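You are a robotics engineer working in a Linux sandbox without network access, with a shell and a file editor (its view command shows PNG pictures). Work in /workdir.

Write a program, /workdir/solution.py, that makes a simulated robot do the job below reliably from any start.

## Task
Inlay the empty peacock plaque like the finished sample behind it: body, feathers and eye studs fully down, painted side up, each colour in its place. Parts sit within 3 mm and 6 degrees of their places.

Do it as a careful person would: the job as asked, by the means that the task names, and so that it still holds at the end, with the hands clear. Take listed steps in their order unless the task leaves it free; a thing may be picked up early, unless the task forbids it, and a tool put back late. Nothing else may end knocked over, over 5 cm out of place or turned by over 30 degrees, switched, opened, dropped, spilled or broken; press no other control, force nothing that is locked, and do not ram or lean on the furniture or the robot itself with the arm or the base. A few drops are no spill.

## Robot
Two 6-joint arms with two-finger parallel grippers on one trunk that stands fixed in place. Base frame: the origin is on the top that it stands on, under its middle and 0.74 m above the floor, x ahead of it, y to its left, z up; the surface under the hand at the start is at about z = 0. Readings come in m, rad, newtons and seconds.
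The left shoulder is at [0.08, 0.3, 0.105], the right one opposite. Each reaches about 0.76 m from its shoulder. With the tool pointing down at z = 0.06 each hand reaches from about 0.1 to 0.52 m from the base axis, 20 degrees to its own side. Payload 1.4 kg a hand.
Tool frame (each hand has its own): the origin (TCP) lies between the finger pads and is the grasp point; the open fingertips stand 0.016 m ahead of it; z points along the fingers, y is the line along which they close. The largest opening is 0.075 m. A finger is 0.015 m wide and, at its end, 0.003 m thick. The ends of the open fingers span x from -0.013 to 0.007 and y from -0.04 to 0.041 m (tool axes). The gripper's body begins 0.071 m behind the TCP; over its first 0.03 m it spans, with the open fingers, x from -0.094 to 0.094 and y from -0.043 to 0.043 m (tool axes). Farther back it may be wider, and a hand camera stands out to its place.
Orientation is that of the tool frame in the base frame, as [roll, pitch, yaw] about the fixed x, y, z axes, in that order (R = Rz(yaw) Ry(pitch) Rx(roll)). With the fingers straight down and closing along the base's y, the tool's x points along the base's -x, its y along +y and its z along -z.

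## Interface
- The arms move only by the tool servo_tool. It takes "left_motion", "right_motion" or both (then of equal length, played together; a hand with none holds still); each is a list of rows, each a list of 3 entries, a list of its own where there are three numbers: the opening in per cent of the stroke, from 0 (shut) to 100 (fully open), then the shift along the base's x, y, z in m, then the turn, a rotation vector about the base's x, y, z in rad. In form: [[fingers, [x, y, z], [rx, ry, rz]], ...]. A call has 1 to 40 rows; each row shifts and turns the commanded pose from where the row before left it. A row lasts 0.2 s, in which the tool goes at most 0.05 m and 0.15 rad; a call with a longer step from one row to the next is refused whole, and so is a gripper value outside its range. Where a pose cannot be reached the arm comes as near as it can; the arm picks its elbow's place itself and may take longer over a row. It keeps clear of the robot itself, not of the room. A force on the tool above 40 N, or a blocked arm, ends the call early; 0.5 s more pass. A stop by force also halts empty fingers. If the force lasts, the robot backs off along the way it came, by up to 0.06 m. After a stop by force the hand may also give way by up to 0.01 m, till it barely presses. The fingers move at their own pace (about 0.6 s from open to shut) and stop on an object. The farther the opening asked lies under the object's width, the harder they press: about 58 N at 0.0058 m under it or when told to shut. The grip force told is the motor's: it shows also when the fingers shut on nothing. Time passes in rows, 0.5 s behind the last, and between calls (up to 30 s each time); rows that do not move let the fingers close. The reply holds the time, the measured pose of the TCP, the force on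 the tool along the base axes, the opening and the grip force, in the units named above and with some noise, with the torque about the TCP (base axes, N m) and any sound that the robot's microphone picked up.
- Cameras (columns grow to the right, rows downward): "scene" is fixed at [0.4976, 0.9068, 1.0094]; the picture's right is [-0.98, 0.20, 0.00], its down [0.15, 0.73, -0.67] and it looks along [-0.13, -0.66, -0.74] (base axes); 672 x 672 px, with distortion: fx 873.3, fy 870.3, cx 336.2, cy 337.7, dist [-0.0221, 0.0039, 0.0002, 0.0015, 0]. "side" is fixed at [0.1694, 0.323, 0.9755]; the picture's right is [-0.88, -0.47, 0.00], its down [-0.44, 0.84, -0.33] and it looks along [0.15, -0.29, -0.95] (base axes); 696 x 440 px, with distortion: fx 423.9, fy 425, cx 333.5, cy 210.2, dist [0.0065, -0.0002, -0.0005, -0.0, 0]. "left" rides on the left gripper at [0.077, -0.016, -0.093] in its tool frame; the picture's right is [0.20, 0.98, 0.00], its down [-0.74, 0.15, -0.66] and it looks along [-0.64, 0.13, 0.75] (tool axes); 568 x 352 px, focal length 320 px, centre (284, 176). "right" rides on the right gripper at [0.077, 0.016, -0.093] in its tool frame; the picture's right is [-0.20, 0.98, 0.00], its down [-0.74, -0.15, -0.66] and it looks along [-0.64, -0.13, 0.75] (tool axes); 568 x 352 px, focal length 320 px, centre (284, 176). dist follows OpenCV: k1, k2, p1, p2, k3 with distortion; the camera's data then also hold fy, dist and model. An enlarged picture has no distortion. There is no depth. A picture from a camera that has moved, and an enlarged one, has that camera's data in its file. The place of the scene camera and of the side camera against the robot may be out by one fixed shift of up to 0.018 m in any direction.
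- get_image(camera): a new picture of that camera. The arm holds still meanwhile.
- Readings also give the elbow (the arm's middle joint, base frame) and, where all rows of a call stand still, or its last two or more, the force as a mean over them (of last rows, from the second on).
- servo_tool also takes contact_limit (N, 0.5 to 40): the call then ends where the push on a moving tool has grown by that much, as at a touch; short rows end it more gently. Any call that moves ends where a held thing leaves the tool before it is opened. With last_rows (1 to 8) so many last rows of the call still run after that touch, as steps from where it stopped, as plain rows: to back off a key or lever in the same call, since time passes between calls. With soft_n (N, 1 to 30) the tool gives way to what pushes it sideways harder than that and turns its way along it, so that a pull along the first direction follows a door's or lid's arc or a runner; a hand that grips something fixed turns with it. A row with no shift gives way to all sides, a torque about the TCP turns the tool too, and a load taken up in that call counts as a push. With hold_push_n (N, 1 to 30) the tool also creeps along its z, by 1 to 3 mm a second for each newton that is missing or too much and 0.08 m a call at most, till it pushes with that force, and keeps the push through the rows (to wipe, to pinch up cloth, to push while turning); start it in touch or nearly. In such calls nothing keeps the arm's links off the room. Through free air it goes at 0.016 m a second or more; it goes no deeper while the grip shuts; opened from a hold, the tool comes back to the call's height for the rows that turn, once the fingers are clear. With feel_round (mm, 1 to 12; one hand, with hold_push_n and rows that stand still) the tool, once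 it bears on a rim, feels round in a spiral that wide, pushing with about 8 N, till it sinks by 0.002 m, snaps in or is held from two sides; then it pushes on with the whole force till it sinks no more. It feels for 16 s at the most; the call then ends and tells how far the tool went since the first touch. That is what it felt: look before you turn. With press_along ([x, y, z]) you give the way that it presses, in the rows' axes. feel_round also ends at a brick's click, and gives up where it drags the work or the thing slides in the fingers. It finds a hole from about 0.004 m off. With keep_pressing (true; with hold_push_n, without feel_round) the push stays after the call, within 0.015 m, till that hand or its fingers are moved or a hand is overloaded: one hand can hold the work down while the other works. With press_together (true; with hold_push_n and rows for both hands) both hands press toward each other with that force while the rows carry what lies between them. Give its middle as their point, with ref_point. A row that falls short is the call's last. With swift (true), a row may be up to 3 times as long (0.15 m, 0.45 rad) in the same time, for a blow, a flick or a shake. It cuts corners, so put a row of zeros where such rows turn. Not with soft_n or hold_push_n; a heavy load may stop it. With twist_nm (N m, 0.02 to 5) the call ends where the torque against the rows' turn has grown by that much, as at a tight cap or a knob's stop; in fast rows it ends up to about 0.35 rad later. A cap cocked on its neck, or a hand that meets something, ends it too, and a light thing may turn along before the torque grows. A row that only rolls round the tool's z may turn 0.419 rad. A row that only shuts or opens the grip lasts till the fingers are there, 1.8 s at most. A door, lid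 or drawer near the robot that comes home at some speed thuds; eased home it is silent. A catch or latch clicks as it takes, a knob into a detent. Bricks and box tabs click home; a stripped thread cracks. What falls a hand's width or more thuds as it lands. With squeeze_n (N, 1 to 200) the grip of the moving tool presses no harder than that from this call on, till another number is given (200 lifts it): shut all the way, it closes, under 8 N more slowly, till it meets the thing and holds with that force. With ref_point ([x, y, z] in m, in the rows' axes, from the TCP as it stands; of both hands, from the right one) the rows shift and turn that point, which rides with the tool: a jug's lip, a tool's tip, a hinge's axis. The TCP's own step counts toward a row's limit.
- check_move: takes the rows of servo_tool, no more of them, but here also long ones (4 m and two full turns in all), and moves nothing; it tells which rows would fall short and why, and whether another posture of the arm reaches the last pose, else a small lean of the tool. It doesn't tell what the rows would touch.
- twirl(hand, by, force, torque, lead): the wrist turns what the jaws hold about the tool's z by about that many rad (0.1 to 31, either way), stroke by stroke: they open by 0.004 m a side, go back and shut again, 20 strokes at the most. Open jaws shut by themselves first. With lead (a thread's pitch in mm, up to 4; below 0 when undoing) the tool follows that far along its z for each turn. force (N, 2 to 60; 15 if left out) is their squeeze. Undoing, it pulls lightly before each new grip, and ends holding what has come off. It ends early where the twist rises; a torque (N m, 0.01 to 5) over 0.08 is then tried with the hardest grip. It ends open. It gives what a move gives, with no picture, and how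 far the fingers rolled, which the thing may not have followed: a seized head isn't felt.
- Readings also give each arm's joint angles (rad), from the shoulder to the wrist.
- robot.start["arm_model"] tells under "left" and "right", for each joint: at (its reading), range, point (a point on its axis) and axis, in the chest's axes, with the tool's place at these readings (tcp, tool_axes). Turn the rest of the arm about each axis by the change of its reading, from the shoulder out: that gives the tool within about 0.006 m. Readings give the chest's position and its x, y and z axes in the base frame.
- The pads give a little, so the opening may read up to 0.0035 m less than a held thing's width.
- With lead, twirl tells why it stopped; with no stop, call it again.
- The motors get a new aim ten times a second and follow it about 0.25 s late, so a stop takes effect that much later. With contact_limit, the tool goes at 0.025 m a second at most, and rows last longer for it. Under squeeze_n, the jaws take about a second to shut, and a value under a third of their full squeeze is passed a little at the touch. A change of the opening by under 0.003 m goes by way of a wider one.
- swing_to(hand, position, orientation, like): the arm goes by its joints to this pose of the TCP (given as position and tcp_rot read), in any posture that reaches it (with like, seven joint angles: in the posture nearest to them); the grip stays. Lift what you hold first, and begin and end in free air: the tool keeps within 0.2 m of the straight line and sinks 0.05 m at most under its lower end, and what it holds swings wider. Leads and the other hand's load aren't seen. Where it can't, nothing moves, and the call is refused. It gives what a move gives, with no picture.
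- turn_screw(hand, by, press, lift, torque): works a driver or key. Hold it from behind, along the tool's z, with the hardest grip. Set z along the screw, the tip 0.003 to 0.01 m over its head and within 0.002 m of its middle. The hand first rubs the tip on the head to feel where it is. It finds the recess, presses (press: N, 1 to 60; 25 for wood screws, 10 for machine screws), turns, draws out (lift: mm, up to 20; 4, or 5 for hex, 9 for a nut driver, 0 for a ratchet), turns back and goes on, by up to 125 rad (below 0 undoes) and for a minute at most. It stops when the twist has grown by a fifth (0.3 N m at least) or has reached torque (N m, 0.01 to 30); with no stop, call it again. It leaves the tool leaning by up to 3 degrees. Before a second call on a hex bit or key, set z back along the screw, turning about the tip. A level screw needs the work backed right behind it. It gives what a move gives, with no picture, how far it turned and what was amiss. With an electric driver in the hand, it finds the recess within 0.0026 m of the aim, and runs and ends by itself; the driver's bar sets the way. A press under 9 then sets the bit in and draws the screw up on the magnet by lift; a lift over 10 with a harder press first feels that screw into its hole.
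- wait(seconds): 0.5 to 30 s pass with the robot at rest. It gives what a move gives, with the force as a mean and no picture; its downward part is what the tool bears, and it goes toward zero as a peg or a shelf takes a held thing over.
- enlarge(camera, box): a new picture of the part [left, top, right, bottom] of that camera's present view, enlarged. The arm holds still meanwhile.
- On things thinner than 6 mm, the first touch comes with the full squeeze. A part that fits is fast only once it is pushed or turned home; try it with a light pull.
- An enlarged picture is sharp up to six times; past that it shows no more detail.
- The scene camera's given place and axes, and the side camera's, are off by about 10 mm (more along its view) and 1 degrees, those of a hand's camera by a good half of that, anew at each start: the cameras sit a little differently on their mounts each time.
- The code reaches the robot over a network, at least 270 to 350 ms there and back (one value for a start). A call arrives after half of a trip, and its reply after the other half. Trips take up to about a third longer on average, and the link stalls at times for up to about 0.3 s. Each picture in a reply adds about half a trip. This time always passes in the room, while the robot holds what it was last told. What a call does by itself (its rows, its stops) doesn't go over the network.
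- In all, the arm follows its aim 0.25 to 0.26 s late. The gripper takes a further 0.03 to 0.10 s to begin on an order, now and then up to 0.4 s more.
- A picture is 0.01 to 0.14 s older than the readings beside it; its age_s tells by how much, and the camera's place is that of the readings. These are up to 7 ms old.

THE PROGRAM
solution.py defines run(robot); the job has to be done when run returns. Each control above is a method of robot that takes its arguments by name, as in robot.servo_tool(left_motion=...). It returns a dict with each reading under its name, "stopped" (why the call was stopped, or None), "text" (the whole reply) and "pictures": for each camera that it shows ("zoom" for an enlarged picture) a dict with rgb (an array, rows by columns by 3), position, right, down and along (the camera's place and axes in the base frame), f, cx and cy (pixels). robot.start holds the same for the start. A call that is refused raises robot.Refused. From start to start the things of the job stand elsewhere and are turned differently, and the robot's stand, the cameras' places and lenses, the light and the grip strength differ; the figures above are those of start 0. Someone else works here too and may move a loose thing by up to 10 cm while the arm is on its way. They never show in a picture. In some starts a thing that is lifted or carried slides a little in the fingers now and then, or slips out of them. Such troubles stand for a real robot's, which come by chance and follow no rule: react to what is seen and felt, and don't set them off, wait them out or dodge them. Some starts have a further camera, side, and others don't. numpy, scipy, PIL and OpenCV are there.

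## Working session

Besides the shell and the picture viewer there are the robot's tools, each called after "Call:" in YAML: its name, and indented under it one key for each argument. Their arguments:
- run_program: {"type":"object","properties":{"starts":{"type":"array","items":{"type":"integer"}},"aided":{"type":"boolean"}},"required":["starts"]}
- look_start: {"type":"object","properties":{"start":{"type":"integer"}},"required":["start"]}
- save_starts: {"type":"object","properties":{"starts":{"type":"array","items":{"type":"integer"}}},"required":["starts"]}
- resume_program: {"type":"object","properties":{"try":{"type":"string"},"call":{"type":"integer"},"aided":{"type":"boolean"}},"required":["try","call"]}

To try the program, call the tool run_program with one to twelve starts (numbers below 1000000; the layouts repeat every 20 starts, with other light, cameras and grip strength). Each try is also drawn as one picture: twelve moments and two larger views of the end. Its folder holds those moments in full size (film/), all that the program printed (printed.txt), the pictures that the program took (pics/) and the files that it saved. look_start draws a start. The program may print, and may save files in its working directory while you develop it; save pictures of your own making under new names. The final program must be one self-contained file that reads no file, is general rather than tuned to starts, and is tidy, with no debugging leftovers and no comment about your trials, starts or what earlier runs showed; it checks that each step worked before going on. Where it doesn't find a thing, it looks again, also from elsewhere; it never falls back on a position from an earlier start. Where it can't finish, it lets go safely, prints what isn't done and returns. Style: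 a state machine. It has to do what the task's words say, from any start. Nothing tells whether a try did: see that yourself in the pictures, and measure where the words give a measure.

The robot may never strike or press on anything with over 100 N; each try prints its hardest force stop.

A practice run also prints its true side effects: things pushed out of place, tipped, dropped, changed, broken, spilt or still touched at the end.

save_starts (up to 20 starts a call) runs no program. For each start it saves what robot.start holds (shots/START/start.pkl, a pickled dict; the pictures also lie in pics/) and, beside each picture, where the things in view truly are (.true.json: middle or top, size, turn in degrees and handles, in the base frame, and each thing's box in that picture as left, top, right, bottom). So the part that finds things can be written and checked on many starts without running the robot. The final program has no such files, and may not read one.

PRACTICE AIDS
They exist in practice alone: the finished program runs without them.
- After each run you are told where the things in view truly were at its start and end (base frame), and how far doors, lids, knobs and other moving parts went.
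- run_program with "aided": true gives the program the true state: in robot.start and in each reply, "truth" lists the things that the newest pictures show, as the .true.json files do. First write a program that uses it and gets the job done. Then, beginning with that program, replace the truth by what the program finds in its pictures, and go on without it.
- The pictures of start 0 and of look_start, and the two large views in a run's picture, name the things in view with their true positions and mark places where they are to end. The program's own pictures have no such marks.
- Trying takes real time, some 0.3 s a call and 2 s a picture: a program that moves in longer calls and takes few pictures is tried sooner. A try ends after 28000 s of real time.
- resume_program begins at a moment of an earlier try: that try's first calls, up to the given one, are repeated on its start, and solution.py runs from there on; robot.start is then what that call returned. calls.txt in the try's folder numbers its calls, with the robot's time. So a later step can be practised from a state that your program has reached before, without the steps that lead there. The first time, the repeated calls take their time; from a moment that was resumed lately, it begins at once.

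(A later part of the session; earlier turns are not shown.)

```bash
cd /workdir && cat src/e_room.py src/f_arm.py
```

```text
# ----------------------------------------------------------------------------- collisions

SLAB = Prism([PLAQUE_LOOPS[0][:, :2]], 17 * MM)
SAMPLE_SLAB = Prism([PLAQUE_LOOPS[0][:, :2]], 0.06)
SAMPLE_STAND = Prism([rectangle(-0.075, 0.09, -0.115, 0.115)], 0.06)
MAST = Prism([circle(0.05)], 0.8)
ARM_FOOT = Prism([circle(0.04)], 0.14)
ARM_PLATE = Prism([rectangle(-0.04, 0.04, -0.102, 0.102)], 3 * MM)
UNKNOWN_HEIGHT = 0.115


def _finger_balls():
    balls = []
    for z in np.array([15.6, 9, 1.5, -5, -13, -23, -34]) * MM:
        x0, x1, y0, y1 = (np.interp(z, FINGER[:, 0], column) for column in FINGER[:, 1:].T)
        balls += [[x, y, z, 0] for x in np.linspace(x0, x1, 2 + int((x1 - x0) / 0.016)) for y in (y0, y1)]
    balls += [[x, 0.013, -0.046, 0.011] for x in (-0.046, -0.024, -0.002)]
    return np.array(balls + [[x, 0.015, -0.062, 0.014] for x in (-0.081, -0.055, -0.03, -0.005)])


FINGER_BALLS = _finger_balls()
HAND_BALLS = np.array([[x, y, -0.078, 0.017] for x in (-0.08, -0.044, -0.008) for y in (-0.03, 0, 0.03)]
                      + [[-0.044, 0, z, 0.037] for z in (-0.115, -0.145)]
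                      + [[x, 0, -0.12, 0.012] for x in (0.0, 0.025, 0.05)])


def hand_balls(arm, gap):
    """Spheres (x, y, z, radius) that stand for the fingers, the gripper and its camera."""
    finger = FINGER_BALLS + [0, gap / 2, 0, 0]
    camera = [*apply(arm.told_mount, np.array([0, 0, -0.011])), 0.022]
    return np.vstack([finger, finger * [1, -1, 1, 1], HAND_BALLS, camera])


def link_balls(links):
    """Spheres along the upper arm, the forearm and the wrist."""
    shoulder, elbow, pitch, swing = (link[..., None, :3, 3] for link in links[:4])
    shares = np.linspace(0.2, 1, 5)[:, None]
    centres = np.concatenate([shoulder + shares * (elbow - shoulder), elbow + shares * (pitch - elbow), swing], -2)
    return np.concatenate([centres, np.full(centres.shape[:-1] + (1,), 0.046)], -1)


def placed(pose, balls):
    centres = apply(pose, balls[:, :3])
    return np.concatenate([centres, np.broadcast_to(balls[:, 3:], centres.shape[:-1] + (1,))], -1)


def ball_gap(first, second):
    """Least distance between two sets of spheres, for each of a stack of sets."""
    offsets = first[..., :, None, :3] - second[..., None, :, :3]
    return (norm(offsets, axis=-1) - first[..., :, None, 3] - second[..., None, :, 3]).min((-1, -2))


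def self_gap(arm, links, hand):
    """How far the hand stays from where the robot would refuse to bring it nearer its own arm."""
    shoulder, elbow = (link[..., None, :3, 3] for link in links[:2])
    column = np.broadcast_to(arm.foot * np.c_[np.ones((3, 2)), [0.25, 0.6, 1]], shoulder.shape[:-2] + (3, 3))
    centres = np.concatenate([column, shoulder + np.linspace(0, 0.8, 7)[:, None] * (elbow - shoulder)], -2)
    pillar = np.concatenate([centres, np.full(centres.shape[:-1] + (1,), 0.047)], -1)
    return np.minimum(ball_gap(hand[..., ::3, :], pillar), ball_gap(hand[..., -15:-4, :], pillar) - 0.02)


class Clutter:
    """Map of the table. Whatever is neither bare nor a known thing counts as a tall heap."""

    CELL = 5 * MM
    CORNER = np.array([-0.25, -0.8])

    def __init__(self):
        x, y = np.meshgrid(np.arange(220), np.arange(320))
        self.points = np.stack([x, y, 0 * x], -1) * self.CELL + [*self.CORNER, 0]
        self.known = np.zeros(x.shape, bool)

    def add(self, cells):
        self.known |= cells
        self.__dict__.pop("field", None)

    def explain(self, shape, pose, margin):
        self.add(shape.outside(apply(inv(pose), self.points)) < margin)

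    def take(self, view, things):
        """Enter the bare table in a view, and the strips of it that the known things hide."""
        near = norm(self.points - view.eye, axis=-1) < min(0.6, view.eye[2] / 0.3)
        points = self.points[near]
        bare = sample(view.paint("table"), view.project(points)) > 0.5
        near[near] = view.sees(points) & (bare | hidden(view, points, things, 4 * MM))
        self.add(near)

    @cached_property
    def field(self):
        heaps = cv2.morphologyEx(np.uint8(~self.known), cv2.MORPH_OPEN, np.ones((5, 5)))
        return self.CELL * np.clip(signed_distance(heaps), -100, 100)

    def distance(self, points):
        beside = sample(self.field, (points[..., :2] - self.CORNER) / self.CELL, -1.0)
        flank = (points[..., 2] - 0.03 + 2 * beside) / math.sqrt(5)
        return np.maximum.reduce([beside, flank, points[..., 2] - UNKNOWN_HEIGHT])


class Room:
    """Everything that the arms must keep clear of."""

    FAR = 0.04     # clearances are not told apart beyond this

    def __init__(self, arms):
        self.arms = arms
        self.parts = []
        self.clutter = Clutter()
        self.robot = [(MAST, shift(0.01))] + [(shape, shift(*arm.foot[:2])) for arm in arms
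                                              for shape in (ARM_FOOT, ARM_PLATE)]
        self.jig = []
        self.sample = [(Prism([rectangle(0.49, 0.8, -0.2, 0.45)], 0.26), shift())]
        for shape, pose in self.robot:
            self.clutter.explain(shape, pose, 0.02)

    def set_plaque(self, plaque):
        self.jig = [(JIG, plaque @ shift(0, 0, -PLAQUE_TOP)), (SLAB, plaque @ shift(0, 0, -SLAB.height))]
        self.clutter.explain(*self.jig[0], 0.015)

    def set_sample(self, pose):
        footing = shift(*pose[:2, 3]) @ turn("z", math.atan2(-pose[0, 1], pose[1, 1]))
        self.sample = [(SAMPLE_SLAB, pose @ shift(0, 0, -0.03)), (SAMPLE_STAND, footing)]
        self.clutter.add((np.abs(apply(inv(footing), self.clutter.points)[..., :2]) < [0.09, 0.17]).all(-1))

    def things(self, but=()):
        """Shapes and poses of the parts."""
        return [(part.shape, part.pose) for part in self.parts if part not in but]

    def gap(self, balls, but=()):
        """Distance of each sphere from the nearest thing on the table."""
        points, radii = balls[..., :3].reshape(-1, 3), balls[..., 3].ravel()
        gaps = np.minimum(self.clutter.distance(points), 0.71 - points[:, 0]) - radii
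        for shape, pose in self.jig + self.sample + self.robot + self.things(but):
            top = apply(pose, shape.corners)[:, 2].max()
            near = np.flatnonzero(points[:, 2] - radii < top + self.FAR)
            local = apply(inv(pose), points[near])
            close = np.abs(local[:, :2]).max(1) - radii[near] < shape.radius + self.FAR
            near = near[close]
            gaps[near] = np.minimum(gaps[near], shape.distance(local[close]) - radii[near])
        return np.minimum(gaps, self.FAR).reshape(balls.shape[:-1])

    def clearance(self, arm, joints, gap, but=(), load=None, with_partner=True):
        """Least distance of the arm, and of the points of its load, from anything, for each posture."""
        links = arm.links(np.nan_to_num(joints))
        hand = placed(links[-1], hand_balls(arm, gap))
        balls = [hand, link_balls(links)[..., 4:, :]]
        if load is not None:
            balls.append(placed(links[-1], np.c_[load, np.zeros(len(load))]))
        balls = np.concatenate(balls, -2)
        least = np.minimum(self.gap(balls, but), balls[..., 2] - balls[..., 3]).min(-1)
        own = self_gap(arm, links, hand)
        least = np.minimum(least, np.where(own > 0, self.FAR, own))
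        if with_partner:
            partner = next(other for other in self.arms if other is not arm)
            least = np.minimum(least, ball_gap(balls[..., ::2, :], partner.balls()) - 0.03)
        return least


# --------------------------------------------------------------------------------- motion

SQUEEZE = 30.0     # newtons
SHAKE = np.outer([1, -0.8, 0.6, -0.4, 0.2, 0, 0], [3 * MM, 3 * MM, 4 * MM, 0.015, 0.015, 0.02])
PARKED = np.array([0.6, -0.45, -0.05, -0.25, 0.0, 0.0])


class Setback(Exception):
    """A step did not work out."""


class Arm(Kinematics):
    """One arm with its gripper and camera. Every move starts from the latest readings.

    The joints are springs with friction. A dying shake at the end of a move frees them, so that
    the tool comes to rest close to its command; a command beyond an obstacle presses gently.
    """

    def __init__(self, robot, name, side):
        super().__init__(side)
        self.robot, self.name = robot, name
        self.white, self.calibrated = np.ones(3), False
        self.parked = PARKED * [side, 1, 1, 1, 1, 1]
        self.opening = STROKE
        self.lead = np.zeros(6)     # of the command over the tool, since the tool last stood free
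        self.refused = []
        self.partner = None
        self.note(robot.start)

    def note(self, reply):
        self.told = shift(*reply[f"{self.name}_position"])
        self.told[:3, :3] = Rotation.from_euler("xyz", reply[f"{self.name}_tcp_rot"]).as_matrix()
        self.gap = reply[f"{self.name}_finger_gap"]

    @property
    def posture(self):
        return self.joints(self.told) + self.offsets

    @property
    def pose(self):
        return self.tool(self.posture)

    def balls(self):
        links = self.links(self.posture)
        return np.vstack([link_balls(links), placed(links[-1], hand_balls(self, self.gap))[::2]])

    def rows(self, path, reach, twist):
        """Rows that lead from the present pose along a path of postures, no longer than given."""
        poses = np.concatenate([self.told[None], self.tool(path - self.offsets)])
        steps = vector_of(inv(poses[:-1]) @ poses[1:])
        lengths = np.maximum(norm(steps[:, :3], axis=1) / reach, norm(steps[:, 3:], axis=1) / twist)
        marks = np.concatenate([[0], np.cumsum(lengths + 1e-9)])
        stops = np.interp(np.linspace(0, marks[-1], math.ceil(marks[-1]) + 1), marks, np.arange(len(marks)))
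        index = np.minimum(np.int32(stops), len(steps) - 1)
        stops = poses[index] @ pose_of(steps[index] * (stops - index)[:, None])
        return self.detour(np.cumsum(change(stops[:-1], stops[1:]), 0))

    def detour(self, offsets):
        """Rows through the given shifts and turns from the commanded pose, in base axes."""
        steps = np.diff(offsets, axis=0, prepend=np.zeros((1, 6)))
        return [[100 * self.opening / STROKE, step[:3].tolist(), step[3:].tolist()] for step in steps]

    def still(self, count):
        return self.detour(np.zeros((count, 6)))

    def lift(self, height, pace=3 * MM):
        """Rows that raise the command, or lower it."""
        return self.detour(np.linspace(0, [0, 0, height, 0, 0, 0], 1 + math.ceil(abs(height) / pace))[1:])

    def bearing(self, pose, overtravel):
        """Rows that bring the tool to the pose and have it press straight down there, by so much overtravel."""
        offset = change(self.pose, pose) + overtravel * self.give(self.posture) - self.lead
        return self.detour(np.linspace(0, offset, 2 + int(norm(offset[:3]) / (3 * MM)))[1:])

    def servo(self, rows, **options):
        for first in range(0, len(rows), 40):
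            batch, before = rows[first:first + 40], self.told
            try:
                reply = self.robot.servo_tool(**{f"{self.name}_motion": batch}, **options)
            except self.robot.Refused as refusal:
                raise Setback(f"the {self.name} arm refused a move: {refusal}") from refusal
            self.note(reply)
            self.lead += np.sum([move + spin for _, move, spin in batch], 0) - change(before, self.told)
            reason = reply["stopped"] or next((key for key in reply if "out of reach" in key), None)
            if reason:
                raise Setback(f"the {self.name} arm was stopped: {reason}")

    def follow(self, path, pace=0.04, then=None):
        """Follow a path of postures at the given length of row, and then play further rows."""
        if not np.isfinite(path).all():
            raise Setback("a pose is out of reach")
        self.servo(self.rows(path, pace, min(0.135, 4 * pace)) + (then or self.still(1)))

    def line_to(self, pose):
        return self.joints(between(self.pose, pose, np.linspace(0, 1, 9)[1:]))

    def move_to(self, pose, tolerance=6 * MM, pace=0.02):
        """Go straight to a pose through free air, and make up for what the soft joints fall short."""
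        for share in (1, 0.8, 0.6, 0.6):
            goal = between(self.pose, pose, share)
            self.follow(self.line_to(goal), pace, self.detour(SHAKE) if tolerance < 3 * MM else None)
            error = change(pose, self.pose)
            if max(norm(error[:2]), 0.4 * abs(error[2]), 0.06 * norm(error[3:])) < tolerance:
                break
        self.lead = np.zeros(6)

    def can_follow(self, path):
        """Ask the robot whether the path keeps clear of its own body."""
        for reach in (0.08, 0.2, 0.5):
            rows = self.rows(path, reach, 3 * reach)
            if len(rows) <= 40:
                break
        return "fall short" not in self.robot.check_move(**{f"{self.name}_motion": rows})["text"]

    def set_opening(self, opening):
        self.opening = min(opening, STROKE)
        self.servo(self.still(3), squeeze_n=SQUEEZE)

    def look(self, points=None):
        """Take a picture; given points, enlarge the part of it around them."""
        if points is None:
            picture = self.robot.get_image(camera=self.name)["pictures"][self.name]
        else:
            local = apply(inv(self.pose @ self.mount), points)
            pixels = local[:, :2] / np.maximum(local[:, 2:], 0.02) * FOCAL + PICTURE / 2
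            half = PICTURE / 2 * np.clip((np.ptp(pixels, axis=0) / PICTURE).max(), 0.25, 0.95)
            middle = np.clip((pixels.min(0) + pixels.max(0)) / 2, half, PICTURE - half)
            box = [round(value) for value in (*(middle - half), *(middle + half))]
            picture = self.robot.enlarge(camera=self.name, box=box)["pictures"]["zoom"]
        view = View(self, picture, self.gap)
        if not self.calibrated:     # a first white balance; the dark fingers overstate the cast a little
            self.white = (GREY / np.median(view.tints(cv2.erode(view.finger_mask(), np.ones((41, 41)))), 0)) ** 0.8
        view.robot = np.vstack([self.partner.balls(), link_balls(self.links(self.posture))[:6]])
        return view
```

```bash
cd /workdir && sed -n 318,342p src/h_job.py; cat src/d_finding.py
```

```text
    def choose(self):
        """Take the body, then the feathers, then the studs, each kind in the handiest order."""
        for shape in (BODY, FEATHER, STUD):
            seats = [seat for seat in self.seats if seat.part is None and SHAPE_OF[seat.paint] is shape
                     and (seat.host is None or seat.host.part)]
            seats.sort(key=lambda seat: (seat is not self.seat, -self.arm.side * seat.place[1, 3]))
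            for seat in seats:
                options = []
                for part in self.room.parts:
                    if part.paint == seat.paint and part.seat is None and part.setbacks < 8:
                        transfer = plan_transfer(self.room, part, self.seat_pose(seat))
                        if transfer is None and shape is FEATHER:
                            transfer = plan_drag(self.room, part)
                        if transfer is None and shape is STUD and lean(part.pose) > 45 * DEG:
                            transfer = plan_tip(self.room, part)
                        if transfer:
                            options.append((transfer.cost + part.setbacks, part, transfer))
                if options:
                    _, self.part, self.transfer = min(options, key=lambda option: option[0])
                    self.seat = seat
                    return State.EXAMINE if self.transfer.kind == "tip" and not self.part.oriented else State.APPROACH
        return State.SURVEY if self.missing() and self.surveys < 6 else State.INSPECT

    def examine(self):


# -------------------------------------------------------------------------------- finding

SEATED_SPREAD = np.array([1 * MM, 1 * MM, 5 * MM, 3 * DEG, 3 * DEG, 1 * DEG])


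@dataclass(eq=False)
class Part:
    """A body, feather or stud: where it was last seen, and the seat that it fills, if any."""

    paint: str
    pose: np.ndarray
    quality: float = 0         # of the sighting
    askew: bool = False        # it may not lie flat on the table
    oriented: bool = False     # a stud's top has been told from its base
    seat: object = None
    setbacks: int = 0

    @property
    def shape(self):
        return SHAPE_OF[self.paint]

    @property
    def middle(self):
        return apply(self.pose, self.shape.centre)


def plan_view(view, values, frame, half, cell):
    """A picture's values laid out on a square of the frame's xy plane, with 0 where it is unseen."""
    ticks = np.arange(-round(half / cell), round(half / cell) + 1) * cell
    x, y = np.meshgrid(ticks, ticks)
    pixels = view.project(apply(frame, np.stack([x, y, 0 * x], -1)))
    return sample(values * (1 - view.blocked), pixels)


def match_outline(plan, loops, cell, rim, headings):
    """The pose in a plan at which the filled loops best cover its positive cells, and the score."""
    half = round((max(norm(loop[:, :2], axis=1).max() for loop in loops) + rim) / cell)
    plan = cv2.copyMakeBorder(plan, half, half, half, half, cv2.BORDER_CONSTANT, value=0)
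    brush = cv2.getStructuringElement(cv2.MORPH_ELLIPSE, (2 * round(rim / cell) + 1,) * 2)
    best = -np.inf, None
    for angle in headings:
        filled = np.zeros((2 * half + 1,) * 2, np.float32)
        turned = [loop[:, :2] @ turn("z", angle)[:2, :2].T / cell + half for loop in loops]
        cv2.fillPoly(filled, [np.int32(np.round(loop * 16)) for loop in turned], 1, shift=4)
        template = 2 * filled - cv2.dilate(filled, brush)
        scores = cv2.matchTemplate(plan, template, cv2.TM_CCORR) / np.abs(template).sum()
        _, score, _, place = cv2.minMaxLoc(scores)
        if score > best[0]:
            best = score, shift(*(np.array(place) - len(scores) // 2) * cell) @ turn("z", angle)
    return best


def find_plaque(view, guess, within):
    """Fit the plaque, which may lie that far from the guess, to a picture of a roughly known camera."""
    plan = plan_view(view, 2 * view.paint("cream") - 1, guess, 0.17 + within, 3 * MM)
    _, pose = match_outline(plan, PLAQUE_LOOPS, 3 * MM, 15 * MM, np.arange(-15, 16, 3) * DEG)
    return fit_pose([view], PLAQUE, "cream", guess @ pose, [0.02] * 3 + [4 * DEG] * 3, reach=20)


def is_plaque(fit):
    return fit.good and fit.count > 180 and lean(fit.pose) < 12 * DEG and abs(fit.pose[2, 3] - PLAQUE_TOP) < 0.045


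def fit_fingers(views):
    """The tool's pose in the camera's frame, from pictures taken at one opening.

    The dark fingers stand still while the background changes, so they stand out in the
    brightest value of each pixel.
    """
    view = copy.copy(views[0])
    view.rgb = np.max([other.rgb for other in views], 0)
    view.refresh()
    view.blocked = np.zeros(view.rgb.shape[:2], np.float32)
    view.blocked[-60:] = 1
    fingers = Solid([rings[1:] for rings in finger_rings(view.gap)], 1.2 * MM)
    fit = fit_pose([view], fingers, "dark", view.tool, [4 * MM] * 3 + [1 * DEG] * 3, reach=10)
    return view.relative(fit)


def whitening(covariance, shift_noise, turn_noise):
    """Matrix that scales a pose error to units of its uncertainty."""
    floor = np.diag([shift_noise ** 2] * 3 + [turn_noise ** 2] * 3)
    return inv(np.linalg.cholesky(covariance + floor))


def calibrate(arms, sightings, fingers, plaque):
    """Solve for the arms' joint offsets and camera mounts, and for the level plaque's pose.

    sightings holds (view, fit of the plaque in the camera's frame), and fingers maps an arm to
    the fit of its tool in the camera's frame. Returns the plaque and each sighting's error.
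    """
    spread = np.array([2, 0.7, 1, 3, 3, 2]) * DEG, np.array([6 * MM] * 3 + [0.6 * DEG] * 3)
    spread = np.tile(np.concatenate(spread), len(arms))
    scales = [whitening(fit.covariance, 0.6 * MM, 0.15 * DEG) for _, fit in sightings]

    def adopt(values):
        for arm, own in zip(arms, values[3:].reshape(-1, 12)):
            arm.offsets, arm.mount = own[:6], arm.told_mount @ pose_of(own[6:])
        return plaque @ shift(*values[:2]) @ turn("z", values[2])

    def errors(values):
        place = adopt(values)
        seen = [scale @ vector_of(inv(view.arm.tool(view.reading + view.arm.offsets) @ view.arm.mount @ fit.pose) @ place)
                for (view, fit), scale in zip(sightings, scales)]
        held = [whitening(fit.covariance, 0.4 * MM, 0.3 * DEG) @ vector_of(inv(arm.mount @ fit.pose))
                for arm, fit in fingers.items()]
        return np.concatenate(seen + held + [values[3:] / spread])

    result = least_squares(errors, np.zeros(3 + len(spread)), loss="soft_l1", f_scale=2, x_scale=0.01)
    misses = errors(result.x)[:6 * len(sightings)].reshape(-1, 6)
    return adopt(result.x), norm(misses, axis=1)


def inlay_of(plaque):
    """Shapes and poses of all parts of a finished plaque."""
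    seats = plaque @ FEATHER_SEATS
    return [(BODY, plaque @ BODY_SEAT)] + [(shape, seat) for shape in (FEATHER, STUD) for seat in seats]


def find_sample(view, plaque):
    """Fit the finished plaque that leans on its stand behind the empty one."""
    guesses = []
    for behind, swivel in zip(*grid(np.arange(0.2, 0.36, 0.025), np.array([-12, 0, 12]) * DEG)):
        frame = plaque @ shift(behind, 0.04) @ turn("z", swivel) @ SAMPLE_STANCE
        plan = plan_view(view, 2 * view.paint("cream") - 1, frame, 0.3, 4 * MM)
        score, pose = match_outline(plan, PLAQUE_LOOPS, 4 * MM, 12 * MM, [0.0])
        guesses.append((score, frame @ pose))
    guesses.sort(key=lambda guess: -guess[0])
    fits = [fit_pose([view], PLAQUE, "cream", pose, [0.02] * 3 + [8 * DEG] * 3, inlay_of(pose), 14)
            for _, pose in guesses[:3]]
    return max(fits, key=lambda fit: fit.count)


def paint_share(view, paint, points):
    """How much of the points that the view sees shows the paint, and how many those are."""
    seen = view.sees(points)
    return float(sample(view.paint(paint), view.project(points))[seen].sum() / max(1, seen.sum())), int(seen.sum())


def read_sample(view, pose):
    """Votes for the paint of the feather and of the stud in each of the sample's seats."""
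    inlay = inlay_of(pose)
    votes = np.zeros((2, len(FEATHER_SEATS), 3))
    for kind, (shape, paints) in enumerate([(FEATHER, FEATHER_PAINTS), (STUD, STUD_PAINTS)]):
        for index, seat in enumerate(pose @ FEATHER_SEATS):
            points = unhidden(view, apply(seat, TOP_SPOTS[shape]), [(s, p) for s, p in inlay if s is STUD], 0)
            for choice, paint in enumerate(paints):
                share, count = paint_share(view, paint, points)
                votes[kind, index, choice] = share * count / len(TOP_SPOTS[shape])
    return votes


def guess_poses(view, shape, paint, pixel, rests):
    """The resting poses whose silhouettes best match the paint around a pixel, best first."""
    evidence = (2 * view.paint(paint) - 1) * (1 - view.blocked)
    brush = np.ones((2 * int(2 * view.scale) + 3,) * 2, np.uint8)
    guesses = []
    for rest in rests:
        middle = apply(rest, shape.centre)
        place = view.point_at(pixel, middle[2])
        if place is None:
            continue
        mask, corner = view.silhouette(shape, shift(*(place - middle)) @ rest, len(brush))
        template = np.float32(2.0 * mask - cv2.dilate(mask, brush))
        slack = max(4, min(mask.shape) // 3)
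        x, y = np.meshgrid(*(np.arange(-slack, size + slack) for size in mask.shape[::-1]))
        scores = cv2.matchTemplate(sample(evidence, np.stack([x, y], -1) + corner), template, cv2.TM_CCORR)
        _, score, _, best = cv2.minMaxLoc(scores)
        place = view.point_at(pixel + np.array(best) - slack, middle[2])
        if place is not None:
            guesses.append((score / np.abs(template).sum(), shift(*(place - middle)) @ rest))
    return sorted(guesses, key=lambda guess: -guess[0])


def resting_spread(shape, pose, slide, spin, askew=False):
    """Uncertainty, in its own axes, of a part that lies on the table, or askew on other things."""
    upright = np.abs(pose[2, :3]) > 0.7
    turns = np.where(upright | askew, spin, 0.6 * DEG)
    if shape is STUD:
        turns[2] = 0.01 * DEG
    return np.concatenate([np.where(upright & (not askew), 1.5 * MM, slide), turns])


def blobs(mask):
    """Areas and middles of the patches in a mask."""
    closed = cv2.morphologyEx(np.uint8(mask), cv2.MORPH_CLOSE, np.ones((3, 3)))
    _, _, stats, centres = cv2.connectedComponentsWithStats(closed)
    return [(area, pixel) for area, pixel in zip(stats[1:, cv2.CC_STAT_AREA], centres[1:]) if area >= 60]


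def fit_blob(view, paint, area, pixel, others, level, askew):
    """Rated candidates for a part that shows as this patch of paint and rests about at that level."""
    shape = SHAPE_OF[paint]
    place = view.point_at(pixel, level + shape.height / 2)
    if place is None or not in_good_sight(view, place):
        return []
    size = area * (apply(view.from_base, place)[2] / view.focal) ** 2 / (2 * shape.radius * shape.height)
    around = [(other, pose) for other, pose in others
              if askew or other is not shape or norm(apply(pose, shape.centre) - place) > 0.6 * shape.radius + 0.01]
    if not 0.2 < size < 4 or hidden(view, place[None], around, 0)[0]:
        return []
    rests = np.concatenate([RESTS[shape], STUD_LEANS]) if askew and shape is STUD else RESTS[shape]
    guesses = guess_poses(view, shape, paint, pixel, shift(0, 0, level) @ rests)
    poses = [pose for rank, (score, pose) in enumerate(guesses)
             if rank < 3 and score > max(0.25, guesses[0][0] - 0.1) or shape is STUD and lean(pose) < 0.1]
    rated = []
    for pose in poses:
        spread = resting_spread(shape, pose, 6 * MM, 12 * DEG, askew)
        fit = fit_pose([view], shape, paint, pose, spread, around, 12 if askew else 6)
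        share = agreement(view, shape, paint, fit.pose, around) if fit.good else 0
        if share > 0.55:
            pose, eye = with_eye_on_top(view, paint, fit.pose)
            rating = share * fit.support + 0.8 * (eye is True) + 0.2 * (lean(pose) < 0.1)
            rated.append((rating, Part(paint, pose, rating * fit.count, askew, eye is not None)))
    return rated


def detect_parts(view, paint, others):
    """The parts of one paint that lie in view on the table."""
    rated = [fit_blob(view, paint, area, pixel, others, 0.0, False)
             for area, pixel in blobs(view.paint(paint) * (1 - view.blocked) > 0.5)]
    return [max(tries, key=lambda pair: pair[0])[1] for tries in rated if tries]


def detect_strays(view, paint, others, known, jig):
    """Parts of one paint that lie on or against the jig, other than those at the known poses."""
    shape = SHAPE_OF[paint]
    mask = np.uint8(view.paint(paint) * (1 - view.blocked) > 0.5)
    for pose in known:
        cv2.fillConvexPoly(mask, cv2.convexHull(np.int32(view.project(apply(pose, 1.1 * shape.corners)))), 0)
    parts = []
    for area, pixel in blobs(mask):
        place = view.point_at(pixel, PLAQUE_TOP)
        if place is not None and JIG.outside(apply(inv(jig), place)) < 0.04:
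            tries = [pair for level in (0.008, JIG.height, PLAQUE_TOP, PLAQUE_TOP + 0.012)
                     for pair in fit_blob(view, paint, area, pixel, others, level, True)]
            parts += [max(tries, key=lambda pair: pair[0])[1]] if tries else []
    return parts


def with_eye_on_top(view, paint, pose):
    """A stud's pose, turned end for end if its dot says so, and whether the visible end has the dot.

    The latter is None where the view cannot tell, and for other parts.
    """
    if SHAPE_OF[paint] is not STUD:
        return pose, None
    facing = unit(view.eye - apply(pose, STUD.centre)) @ pose[:3, 2]
    near, far = (pose, pose @ END_FOR_END) if facing > 0 else (pose @ END_FOR_END, pose)
    dot, ring = apply(near, at_height(circle(1.5 * MM, 6), STUD.height + 0.5 * MM)), apply(near, TOP_SPOTS[STUD])
    share, count = paint_share(view, paint, ring)
    if abs(facing) < 0.3 or count < 6 or share < 0.4 or not view.sees(dot).all():
        return pose, None
    colours = [np.float32(sample(view.rgb, view.project(points[view.sees(points)]))).mean(0) for points in (dot, ring)]
    bluer = np.subtract(*[(blue - red) / (blue + red + 1) for red, _, blue in colours])
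    return (near, True) if bluer > 0.3 else (far, False) if bluer < 0.1 else (pose, None)


def fit_in_seat(view, part, seat, depth, others):
    """The best fit of a part in or on the seat at this pose, and whether it lies fully down; or None."""
    base = at_height(part.shape.loops[0], 0)
    rated = []
    for pose, reach in [(seat, 6), (part.pose, 12), (seat @ shift(0, 0, depth / 2), 12), (seat @ shift(0, 0, depth), 18)]:
        fit = fit_pose([view], part.shape, part.paint, pose, SEATED_SPREAD * reach / 6, others, reach)
        misses = apply(inv(seat) @ fit.pose, base) - base
        down = misses[:, 2].max() < 2.8 * MM
        if fit.good and not (down and norm(misses[:, :2], axis=1).max() > 3 * MM):
            rated.append((fit.support * fit.count * (1.15 if down else 1), fit, down))
    return max(rated, key=lambda entry: entry[0])[1:] if rated else None


def is_gone(view, part, others):
    """Whether the view shows the part's place well, and none of its paint there."""
    points = part.middle + np.array(grid(*[[-0.012, 0, 0.012]] * 2, [0, part.shape.height / 2])).T
    share, count = paint_share(view, part.paint, unhidden(view, points, others, 2 * MM))
    return in_good_sight(view, part.middle) and count == len(points) and share < 0.06


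def agreement(view, shape, paint, pose, others=()):
    """Share of the silhouette that shows the paint, less the share of its surroundings that does."""
    width = 2 * int(2 * view.scale) + 3
    mask, corner = view.silhouette(shape, pose, width)
    shares = []
    for zone in (cv2.erode(mask, np.ones((3, 3))), cv2.dilate(mask, np.ones((width, width))) - cv2.dilate(mask, np.ones((3, 3)))):
        pixels = np.argwhere(zone)[::3, ::-1] + corner
        rays = unit(np.c_[(pixels - view.middle) / view.focal, np.ones(len(pixels))])
        points = apply(view.pose, rays * norm(apply(pose, shape.centre) - view.eye))
        shares.append(paint_share(view, paint, unhidden(view, points, others, 1 * MM))[0])
    return shares[0] - shares[1]


def in_good_sight(view, place):
    distance = norm(view.eye - place)
    return 0 < place[0] < 0.72 and abs(place[1]) < 0.62 and distance < min(0.5, (view.eye[2] - place[2]) / 0.3)
```

```bash
cd /workdir && cat src/b_kinematics.py; cat sc3.py; cat dev.py; cat build.py; cat edit.py; cat lg.sh
```

```text
# ----------------------------------------------------------------------------- kinematics

STROKE = 75 * MM
JOINT_LOW = np.array([-2.58, -1.53, -1.08, -3.1, -1.53, -2.05])
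JOINT_HIGH = np.array([2.58, 2.05, 1.48, -0.035, 1.53, 2.05])
STIFFNESS = np.array([80, 80, 80, 20, 20, 10])     # of the joints, in N m per radian
UPPER_ARM, FOREARM, WRIST_DROP = 0.264, (0.245, 0.06), 0.074
WRIST_TO_TCP = shift(0.044, 0, 0.1663)
POINTING_DOWN = turn("y", math.pi)


class Kinematics:
    """One arm's chain and hand camera, with the calibration that corrects their readings.

    Joints are counted from the posture with the upper arm upright and the tool pointing down.
    """

    def __init__(self, side):
        self.side = side
        self.foot = np.array([0.06, 0.3 * side, 0.105])
        self.told_mount = np.array([[0.2030 * side, -0.7386, -0.6428, 0.0774],
                                    [0.9792, 0.1531 * side, 0.1333 * side, -0.016 * side],
                                    [0.0, -0.6565, 0.7543, -0.0931], [0, 0, 0, 1]])
        self.told_mount = pose_of(vector_of(self.told_mount))
        self.offsets = np.zeros(6)
        self.mount = self.told_mount

    def links(self, joints):
        """Frames of the shoulder, the elbow, the wrist's two bends and the tool."""
        q = np.moveaxis(np.asarray(joints, float), -1, 0)
        shoulder = shift(*self.foot) @ turn("z", q[0]) @ shift(0.02) @ turn("y", q[1])
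        elbow = shoulder @ shift(0, 0, UPPER_ARM) @ turn("y", q[2])
        pitch = elbow @ shift(FOREARM[0], 0, FOREARM[1]) @ turn("y", q[3])
        swing = pitch @ shift(0, 0, -WRIST_DROP) @ turn("x", q[4])
        return shoulder, elbow, pitch, swing, swing @ turn("z", q[5]) @ POINTING_DOWN @ WRIST_TO_TCP

    def tool(self, joints):
        return self.links(joints)[-1]

    def joints(self, tool):
        """Elbow-up joint angles for tool poses; NaN where the arm is too short."""
        wrist = tool @ inv(WRIST_TO_TCP)
        x, y, z = np.moveaxis(wrist[..., :3, 3] - self.foot, -1, 0)
        bearing = np.arctan2(y, x)
        local = turn("z", -bearing) @ wrist
        swing = np.arcsin(np.clip(local[..., 1, 2], -1, 1))
        pitch = np.arctan2(-local[..., 0, 2], -local[..., 2, 2])
        out = np.hypot(x, y) - 0.02 + WRIST_DROP * np.sin(pitch)
        up = z + WRIST_DROP * np.cos(pitch)
        forearm = math.hypot(*FOREARM)
        cosine = (out ** 2 + up ** 2 - UPPER_ARM ** 2 - forearm ** 2) / (2 * UPPER_ARM * forearm)
        bend = np.arccos(np.where(np.abs(cosine) <= 1, cosine, np.nan))
        shoulder = np.arctan2(out, up) - np.arctan2(forearm * np.sin(bend), UPPER_ARM + forearm * np.cos(bend))
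        elbow = bend - math.atan2(*FOREARM)
        rest = turn("x", -swing) @ turn("y", -pitch) @ local @ POINTING_DOWN
        roll = np.arctan2(rest[..., 1, 0], rest[..., 0, 0])
        return np.stack([bearing, shoulder, elbow, pitch - shoulder - elbow, swing, roll], -1)

    def give(self, joints):
        """Shift and turn with which the tool yields to a vertical force, per metre that it sinks."""
        tool = self.tool(joints)
        levers = (self.tool(joints + 1e-4 * np.eye(6))[:, 2, 3] - tool[2, 3]) / 1e-4
        yielded = change(tool, self.tool(joints - levers / STIFFNESS))
        return yielded / -yielded[2]

    def slack(self, joints):
        """Least distance of any joint from its stop, by truth or by reading; negative if beyond."""
        both = np.stack([joints, joints - self.offsets])
        room = np.minimum(both - JOINT_LOW, JOINT_HIGH - both).min(0).min(-1)
        return np.nan_to_num(room, nan=-1.0)
from sc1 import *
S={n:data(n) for n in ('other','own','mast')}
x0=dict(tip=0,motor=0,stalk=0,cam=-8,colr=64,colz=90,upr=48,mr=20,mdr=62,mdz=40)
keys=list(x0); X0=np.array([x0[k] for k in keys],float)
pre={}
for n,(q,g,links,balls,isb) in S.items():
    P=balls[...,:3]; pre[n]=(P,balls[...,3],np.minimum(seg(P,links[0][:,:3,3],links[1][:,:3,3]),seg(P,partner[0][:3,3],partner[1][:3,3])),np.hypot(P[...,0]-.06,abs(P[...,1])-.3),np.hypot(P[...,0]+.03,P[...,1]))
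def dist(n,x):
    p=dict(zip(keys,x*1e-3)); P,r,up,col,mast=pre[n]
    rad=r+np.array([p.get(k,0) for k in names])[grp]
    return np.array([mast-p['mr'],np.hypot(mast,np.maximum(P[...,2]-p['mdz'],0))-p['mdr'],np.hypot(col,np.maximum(P[...,2]-p['colz'],0))-p['colr'],up-p['upr']])-rad
def res(x):
    r=[]
    for n in S:
        d=dist(n,x).min((0,2))*1e3; r.append(np.where(S[n][4],d,np.minimum(d,0)))
    return np.r_[np.concatenate(r),(x-X0)*0.2]
f=least_squares(res,X0,loss='soft_l1',f_scale=2,x_scale=5,max_nfev=25)
print(dict(zip(keys,f.x.round(1).tolist())))
for n in S:
    D3=dist(n,f.x)*1e3; d=D3.min((0,2)); b=S[n][4]
    print(n,'boundary',np.percentile(d[b],[0,3,10,50,75,90,97,100]).round(1),'free',np.percentile(d[~b],[0,1,3,10]).round(1))
    ob=D3.min(2).argmin(0); gp=grp[D3.min(0).argmin(1)]
    for key,c in collections.Counter(zip(ob[b].tolist(),gp[b].tolist())).most_common(7):
        m=b&(ob==key[0])&(gp==key[1]); print('    ',['mast','disc','col','up'][key[0]],names[key[1]],c,np.percentile(d[m],[10,50,90]).round(1))
    if n!='mast':
        q,g,links,balls,isb=S[n]; T=links[-1]
        for i in np.flatnonzero(b&(d>18))[:14]:
            c=np.array([.06,.3 if n=='other' else -.3,.05]); print('        ',round(d[i]),'tcp',(T[i,:3,3]*1e3).round(),'lean',round(180-lean(T[i])/DEG),'foot in tool',(apply(inv(T[i]),c)*1e3).round(),'q',(q[i]/DEG).round())


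# ======================= development wrapper (not part of the final program) =======================
import os as _os, io as _io, time as _time, pickle as _pickle, traceback as _tb, builtins as _bi, base64 as _b64, zlib as _zl
np.set_printoptions(precision=1, suppress=True, linewidth=200)
_RESUME = None
_LOG = open("dev.txt", "w"); _T0 = _time.time(); _S = dict(n=0, t=0.0, view=None, items=[], k=0, job=None, state="")
_os.makedirs("ov", exist_ok=True); _os.makedirs("st", exist_ok=True)
def _log(*a): _bi.print(f"[{_S['n']:4d} {_S['t']:6.1f} {_time.time()-_T0:4.0f}]", *a, file=_LOG, flush=True)
def print(*a): _log("PRINT", *a); _bi.print(_S["n"], str(a[0])[:110])
def _v6(T): v = vector_of(T); return np.r_[v[:3] * 1e3, v[3:] / DEG]
_NAMES = {id(BODY): "body", id(FEATHER): "feather", id(STUD): "stud", id(PLAQUE): "plaque"}
class _Robot:
    def __init__(s, r): s._r = r; s.start = r.start; s.Refused = r.Refused
    def __getattr__(s, name):
        def call(**k):
            try: o = getattr(s._r, name)(**k)
            finally: _S["n"] += 1
            _S["t"] = o.get("t", _S["t"])
            if name == "servo_tool":
                h = "left" if "left_motion" in k else "right"; rows = k[h + "_motion"]
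                extra = {a: b for a, b in k.items() if "motion" not in a}
                odd = {a: b for a, b in o.items() if not a.startswith(("left_", "right_", "chest", "stopped")) and "joints allow" not in a and a not in ("t", "text", "pictures", "truth")}
                j = _S["job"]; rel = ""
                if _S["state"] in ("INSERT", "ALIGN") and j.target is not None and j.in_hand is not None:
                    j.arm.note(o); rel = f"rel {_v6(inv(j.target) @ j.arm.pose @ j.in_hand)} tips {apply(inv(j.in_hand), np.reshape(finger_rings(j.arm.gap), (-1, 3)))[:, 2].min()*1e3:.1f}"
                _log("  servo", h[0], len(rows), f"g{rows[0][0]:.0f}", np.sum([r[1] for r in rows], 0) * 1e3, np.sum([r[2] for r in rows], 0) / DEG, "->", np.array(o[h + "_position"]) * 1e3,
                     "F", np.array(o[h + "_contact_force"]), f"gap {o[h + '_finger_gap']*1e3:.1f}", rel, extra or "", o["stopped"] or "", odd or "")
            elif name == "check_move": _log("  check", o["text"][:160])
            if "truth" in o and o["truth"]: _S["truth"] = o["truth"]
            return o
        return call
def _flush():
    v = _S["view"]
    if v is None: return
    im = np.clip(v.rgb * min(2.2, 190 / max(60, np.percentile(v.rgb, 95))), 0, 255).astype("u1"); im = cv2.resize(im, None, fx=1.5, fy=1.5, interpolation=cv2.INTER_CUBIC)
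    for shape, pose, good in _S["items"]:
        for u in (v.project(apply(pose, shape.edges(apply(inv(pose), v.eye))[0])) + .5) * 1.5 - .5:
            if 0 <= u[0] < im.shape[1] - 1 and 0 <= u[1] < im.shape[0] - 1: im[int(round(u[1])), int(round(u[0]))] = (255, 255, 255) if good else (255, 0, 0)
    cv2.putText(im, _S["tag"], (4, 16), 0, .55, (255, 255, 0), 1); cv2.imwrite(f"ov/{_S['vn']:04d}.jpg", im[..., ::-1], [1, 90]); _S["view"] = None
_look = Arm.look
def _look2(self, points=None):
    _flush(); v = _look(self, points); _S.update(view=v, items=[], vn=_S["n"], tag=f"{_S['n']} {_S['state']} {self.name}")
    _log("  look", self.name[0], f"x{v.scale:.1f}", "q", np.round(v.reading / DEG))
    j = _S["job"]
    _pickle.dump(dict(png=cv2.imencode(".png", v.rgb)[1], focal=v.focal, middle=v.middle, reading=v.reading, gap=v.gap, side=self.side, offsets=self.offsets, mount=self.mount, white=self.white, robot=v.robot,
                      calibrated=self.calibrated, plaque=j.plaque, in_hand=j.in_hand, paint=j.part and j.part.paint, truth=_S.get("truth"),
                      parts=[(p.paint, p.pose, p.seat and p.seat.name, p is j.part) for p in j.room.parts]), open(f"ov/{_S['n']:04d}.pkl", "wb"))
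    return v
Arm.look = _look2
_fit = fit_pose
def fit_pose(views, shape, paint, pose, *a, **k):
    f = _fit(views, shape, paint, pose, *a, **k); who = _tb.extract_stack(limit=2)[0].name
    if who not in ("fit_blob", "fit_in_seat"):
        if id(shape) in _NAMES: _S["items"].append((shape, f.pose, f.good))
        _log("    fit", who, paint, _v6(f.pose), "moved", _v6(inv(pose) @ f.pose), f"s{f.support:.2f} n{f.count}")
    return f
_enter = Job.enter
def _enter2(self, f):
    _S["items"].append((f.shape, f.pose, True)); _log("    det", f.paint, _v6(f.pose), f"q{f.quality:.0f}", "askew" * f.askew); _enter(self, f)
Job.enter = _enter2
_fit_in_seat = fit_in_seat
def fit_in_seat(view, part, seat, *a):
    r = _fit_in_seat(view, part, seat, *a)
    if r: _S["items"].append((part.shape, r[0].pose, r[1]))
    _log("    seated", _NAMES[id(part.shape)], r and f"{_v6(inv(seat) @ r[0].pose)} {r[1]} s{r[0].support:.2f} n{r[0].count}"); return r
_SHARED = {k: v for k, v in list(globals().items()) if isinstance(v, Solid)}
def _dump(job, state):
    ids = {id(v): k for k, v in _SHARED.items()}; ids.update({id(a): a.name for a in job.arms})
    class P(_pickle.Pickler):
        def persistent_id(s, o):
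            if isinstance(o, type) and o.__name__ in ("Part", "Seat", "Transfer"): return o.__name__
            return ids.get(id(o))
    b = _io.BytesIO(); r = job.room
    P(b).dump(dict(state=state.name, n=_S["n"], job={k: v for k, v in vars(job).items() if k not in ("arms", "viewpoints", "room")}, parts=r.parts, jig=r.jig, sample=r.sample if len(r.sample) > 1 else None, known=np.packbits(r.clutter.known),
                   arms=[{k: v for k, v in vars(a).items() if k not in ("robot", "partner")} for a in job.arms]))
    open(f"st/{_S['n']:04d}_{state.name}.bin", "wb").write(_zl.compress(b.getvalue()))
def _restore(job, data):
    class U(_pickle.Unpickler):
        def persistent_load(s, k): return {"left": job.arms[0], "right": job.arms[1], **globals()}[k]
    d = U(_io.BytesIO(_zl.decompress(data))).load(); r = job.room
    vars(job).update(d["job"]); r.parts, r.jig, r.sample = d["parts"], d["jig"], d["sample"] or r.sample; _S["n"] = d["n"]
    r.clutter.add(np.unpackbits(d["known"])[:r.clutter.known.size].reshape(r.clutter.known.shape) > 0)
    for a, v in zip(job.arms, d["arms"]): vars(a).update(v)
    return State[d["state"]]
_step = Job.step
def _step2(self, state):
    _S["job"] = self; _S["state"] = state.name; extra = ""
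    if state.name == "APPROACH":
        t = self.transfer; extra = f"{self.seat.name} {self.part.paint} at {_v6(self.part.pose)} {t.kind} {t.arm.name} tilt {180-lean(t.grip)/DEG:.0f} cost {t.cost:.1f} goal {_v6(t.goal)}"
    if state.name == "READ_SAMPLE": extra = f"plaque {_v6(self.plaque)} " + " ".join(f"{a.offsets/DEG} {_v6(inv(a.told_mount)@a.mount)}" for a in self.arms)
    if state.name == "SURVEY": extra = " ".join(s.paint for s in self.seats)
    if state.name == "CHOOSE":
        extra = f"missing {dict(self.missing())} known {len(self.room.parts)}"
        m = np.uint8(self.room.clutter.known) * 100 + np.uint8(self.room.clutter.field > 0) * 100; m = cv2.cvtColor(cv2.resize(m, None, fx=3, fy=3, interpolation=0), cv2.COLOR_GRAY2BGR)
        for sh, po in self.screens() + self.room.robot: cv2.polylines(m, [np.int32((apply(po, at_height(sh.loops[0], 0))[:, :2] - Clutter.CORNER) / Clutter.CELL * 3)], True, (0, 0, 255))
        cv2.imwrite("ov/map.png", m)
    _log("STATE", state.name, extra)
    try: _dump(self, state)
    except Exception as e: _log("dump failed", e)
    return _step(self, state)
Job.step = _step2
def _hook(job, state): return state
def run(robot):
    try:
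        job = Job(_Robot(robot))
        if _RESUME is None: job.run()
        else:
            state = _hook(job, _restore(job, _b64.b64decode(_RESUME)))
            while state: state = job.step(state)
    except Exception: _log(_tb.format_exc()); _bi.print(_tb.format_exc()[-900:])
    _flush(); _log("END"); _bi.print("calls", _S["n"], "sim", _S["t"], "real", round(_time.time() - _T0))
"""build.py [final | dev.py [runs/X/st/NNNN_STATE.bin [hook.py]]]"""
import glob,sys,base64
parts=sorted(glob.glob('/workdir/src/[a-y]_*.py'))
text=''.join(open(p).read() for p in parts)
open('/workdir/core.py','w').write(text)
if len(sys.argv)>1:
    text+='' if sys.argv[1]=='final' else open(sys.argv[1]).read()
    if len(sys.argv)>2 and sys.argv[2]!='-': text=text.replace('_RESUME = None','_RESUME = %r'%base64.b64encode(open(sys.argv[2],'rb').read()))
    if len(sys.argv)>3: text+=open(sys.argv[3]).read()
    open('/workdir/solution.py','w').write(text)
def sub(p,*pairs):
    p='/workdir/'+p; s=open(p).read()
    for a,b in zip(pairs[::2],pairs[1::2]):
        assert s.count(a)==1,(p,s.count(a),a)
        s=s.replace(a,b)
    open(p,'w').write(s)
def cut(p,first,last,new):
    """replace from the text first up to (not including) the text last"""
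    p='/workdir/'+p; s=open(p).read(); assert s.count(first)==1,(s.count(first),first)
    i=s.index(first); j=s.index(last,i+1) if last else len(s); open(p,'w').write(s[:i]+new+s[j:])
#!/bin/bash
# lg.sh run from to [grep -v pattern]
awk -v a=$2 -v b=$3 '{n=substr($0,2,4)+0} n>=a && n<=b' runs/$1*/dev.txt | grep -vE "${4:-^$}" | sed -E 's/^\[ *([0-9]+) +[0-9.]+ +[0-9]+\]/\1/; s/\[ +/[/g; s/ +/ /g; s/ \]/]/g' | cut -c1-${W:-190}
```

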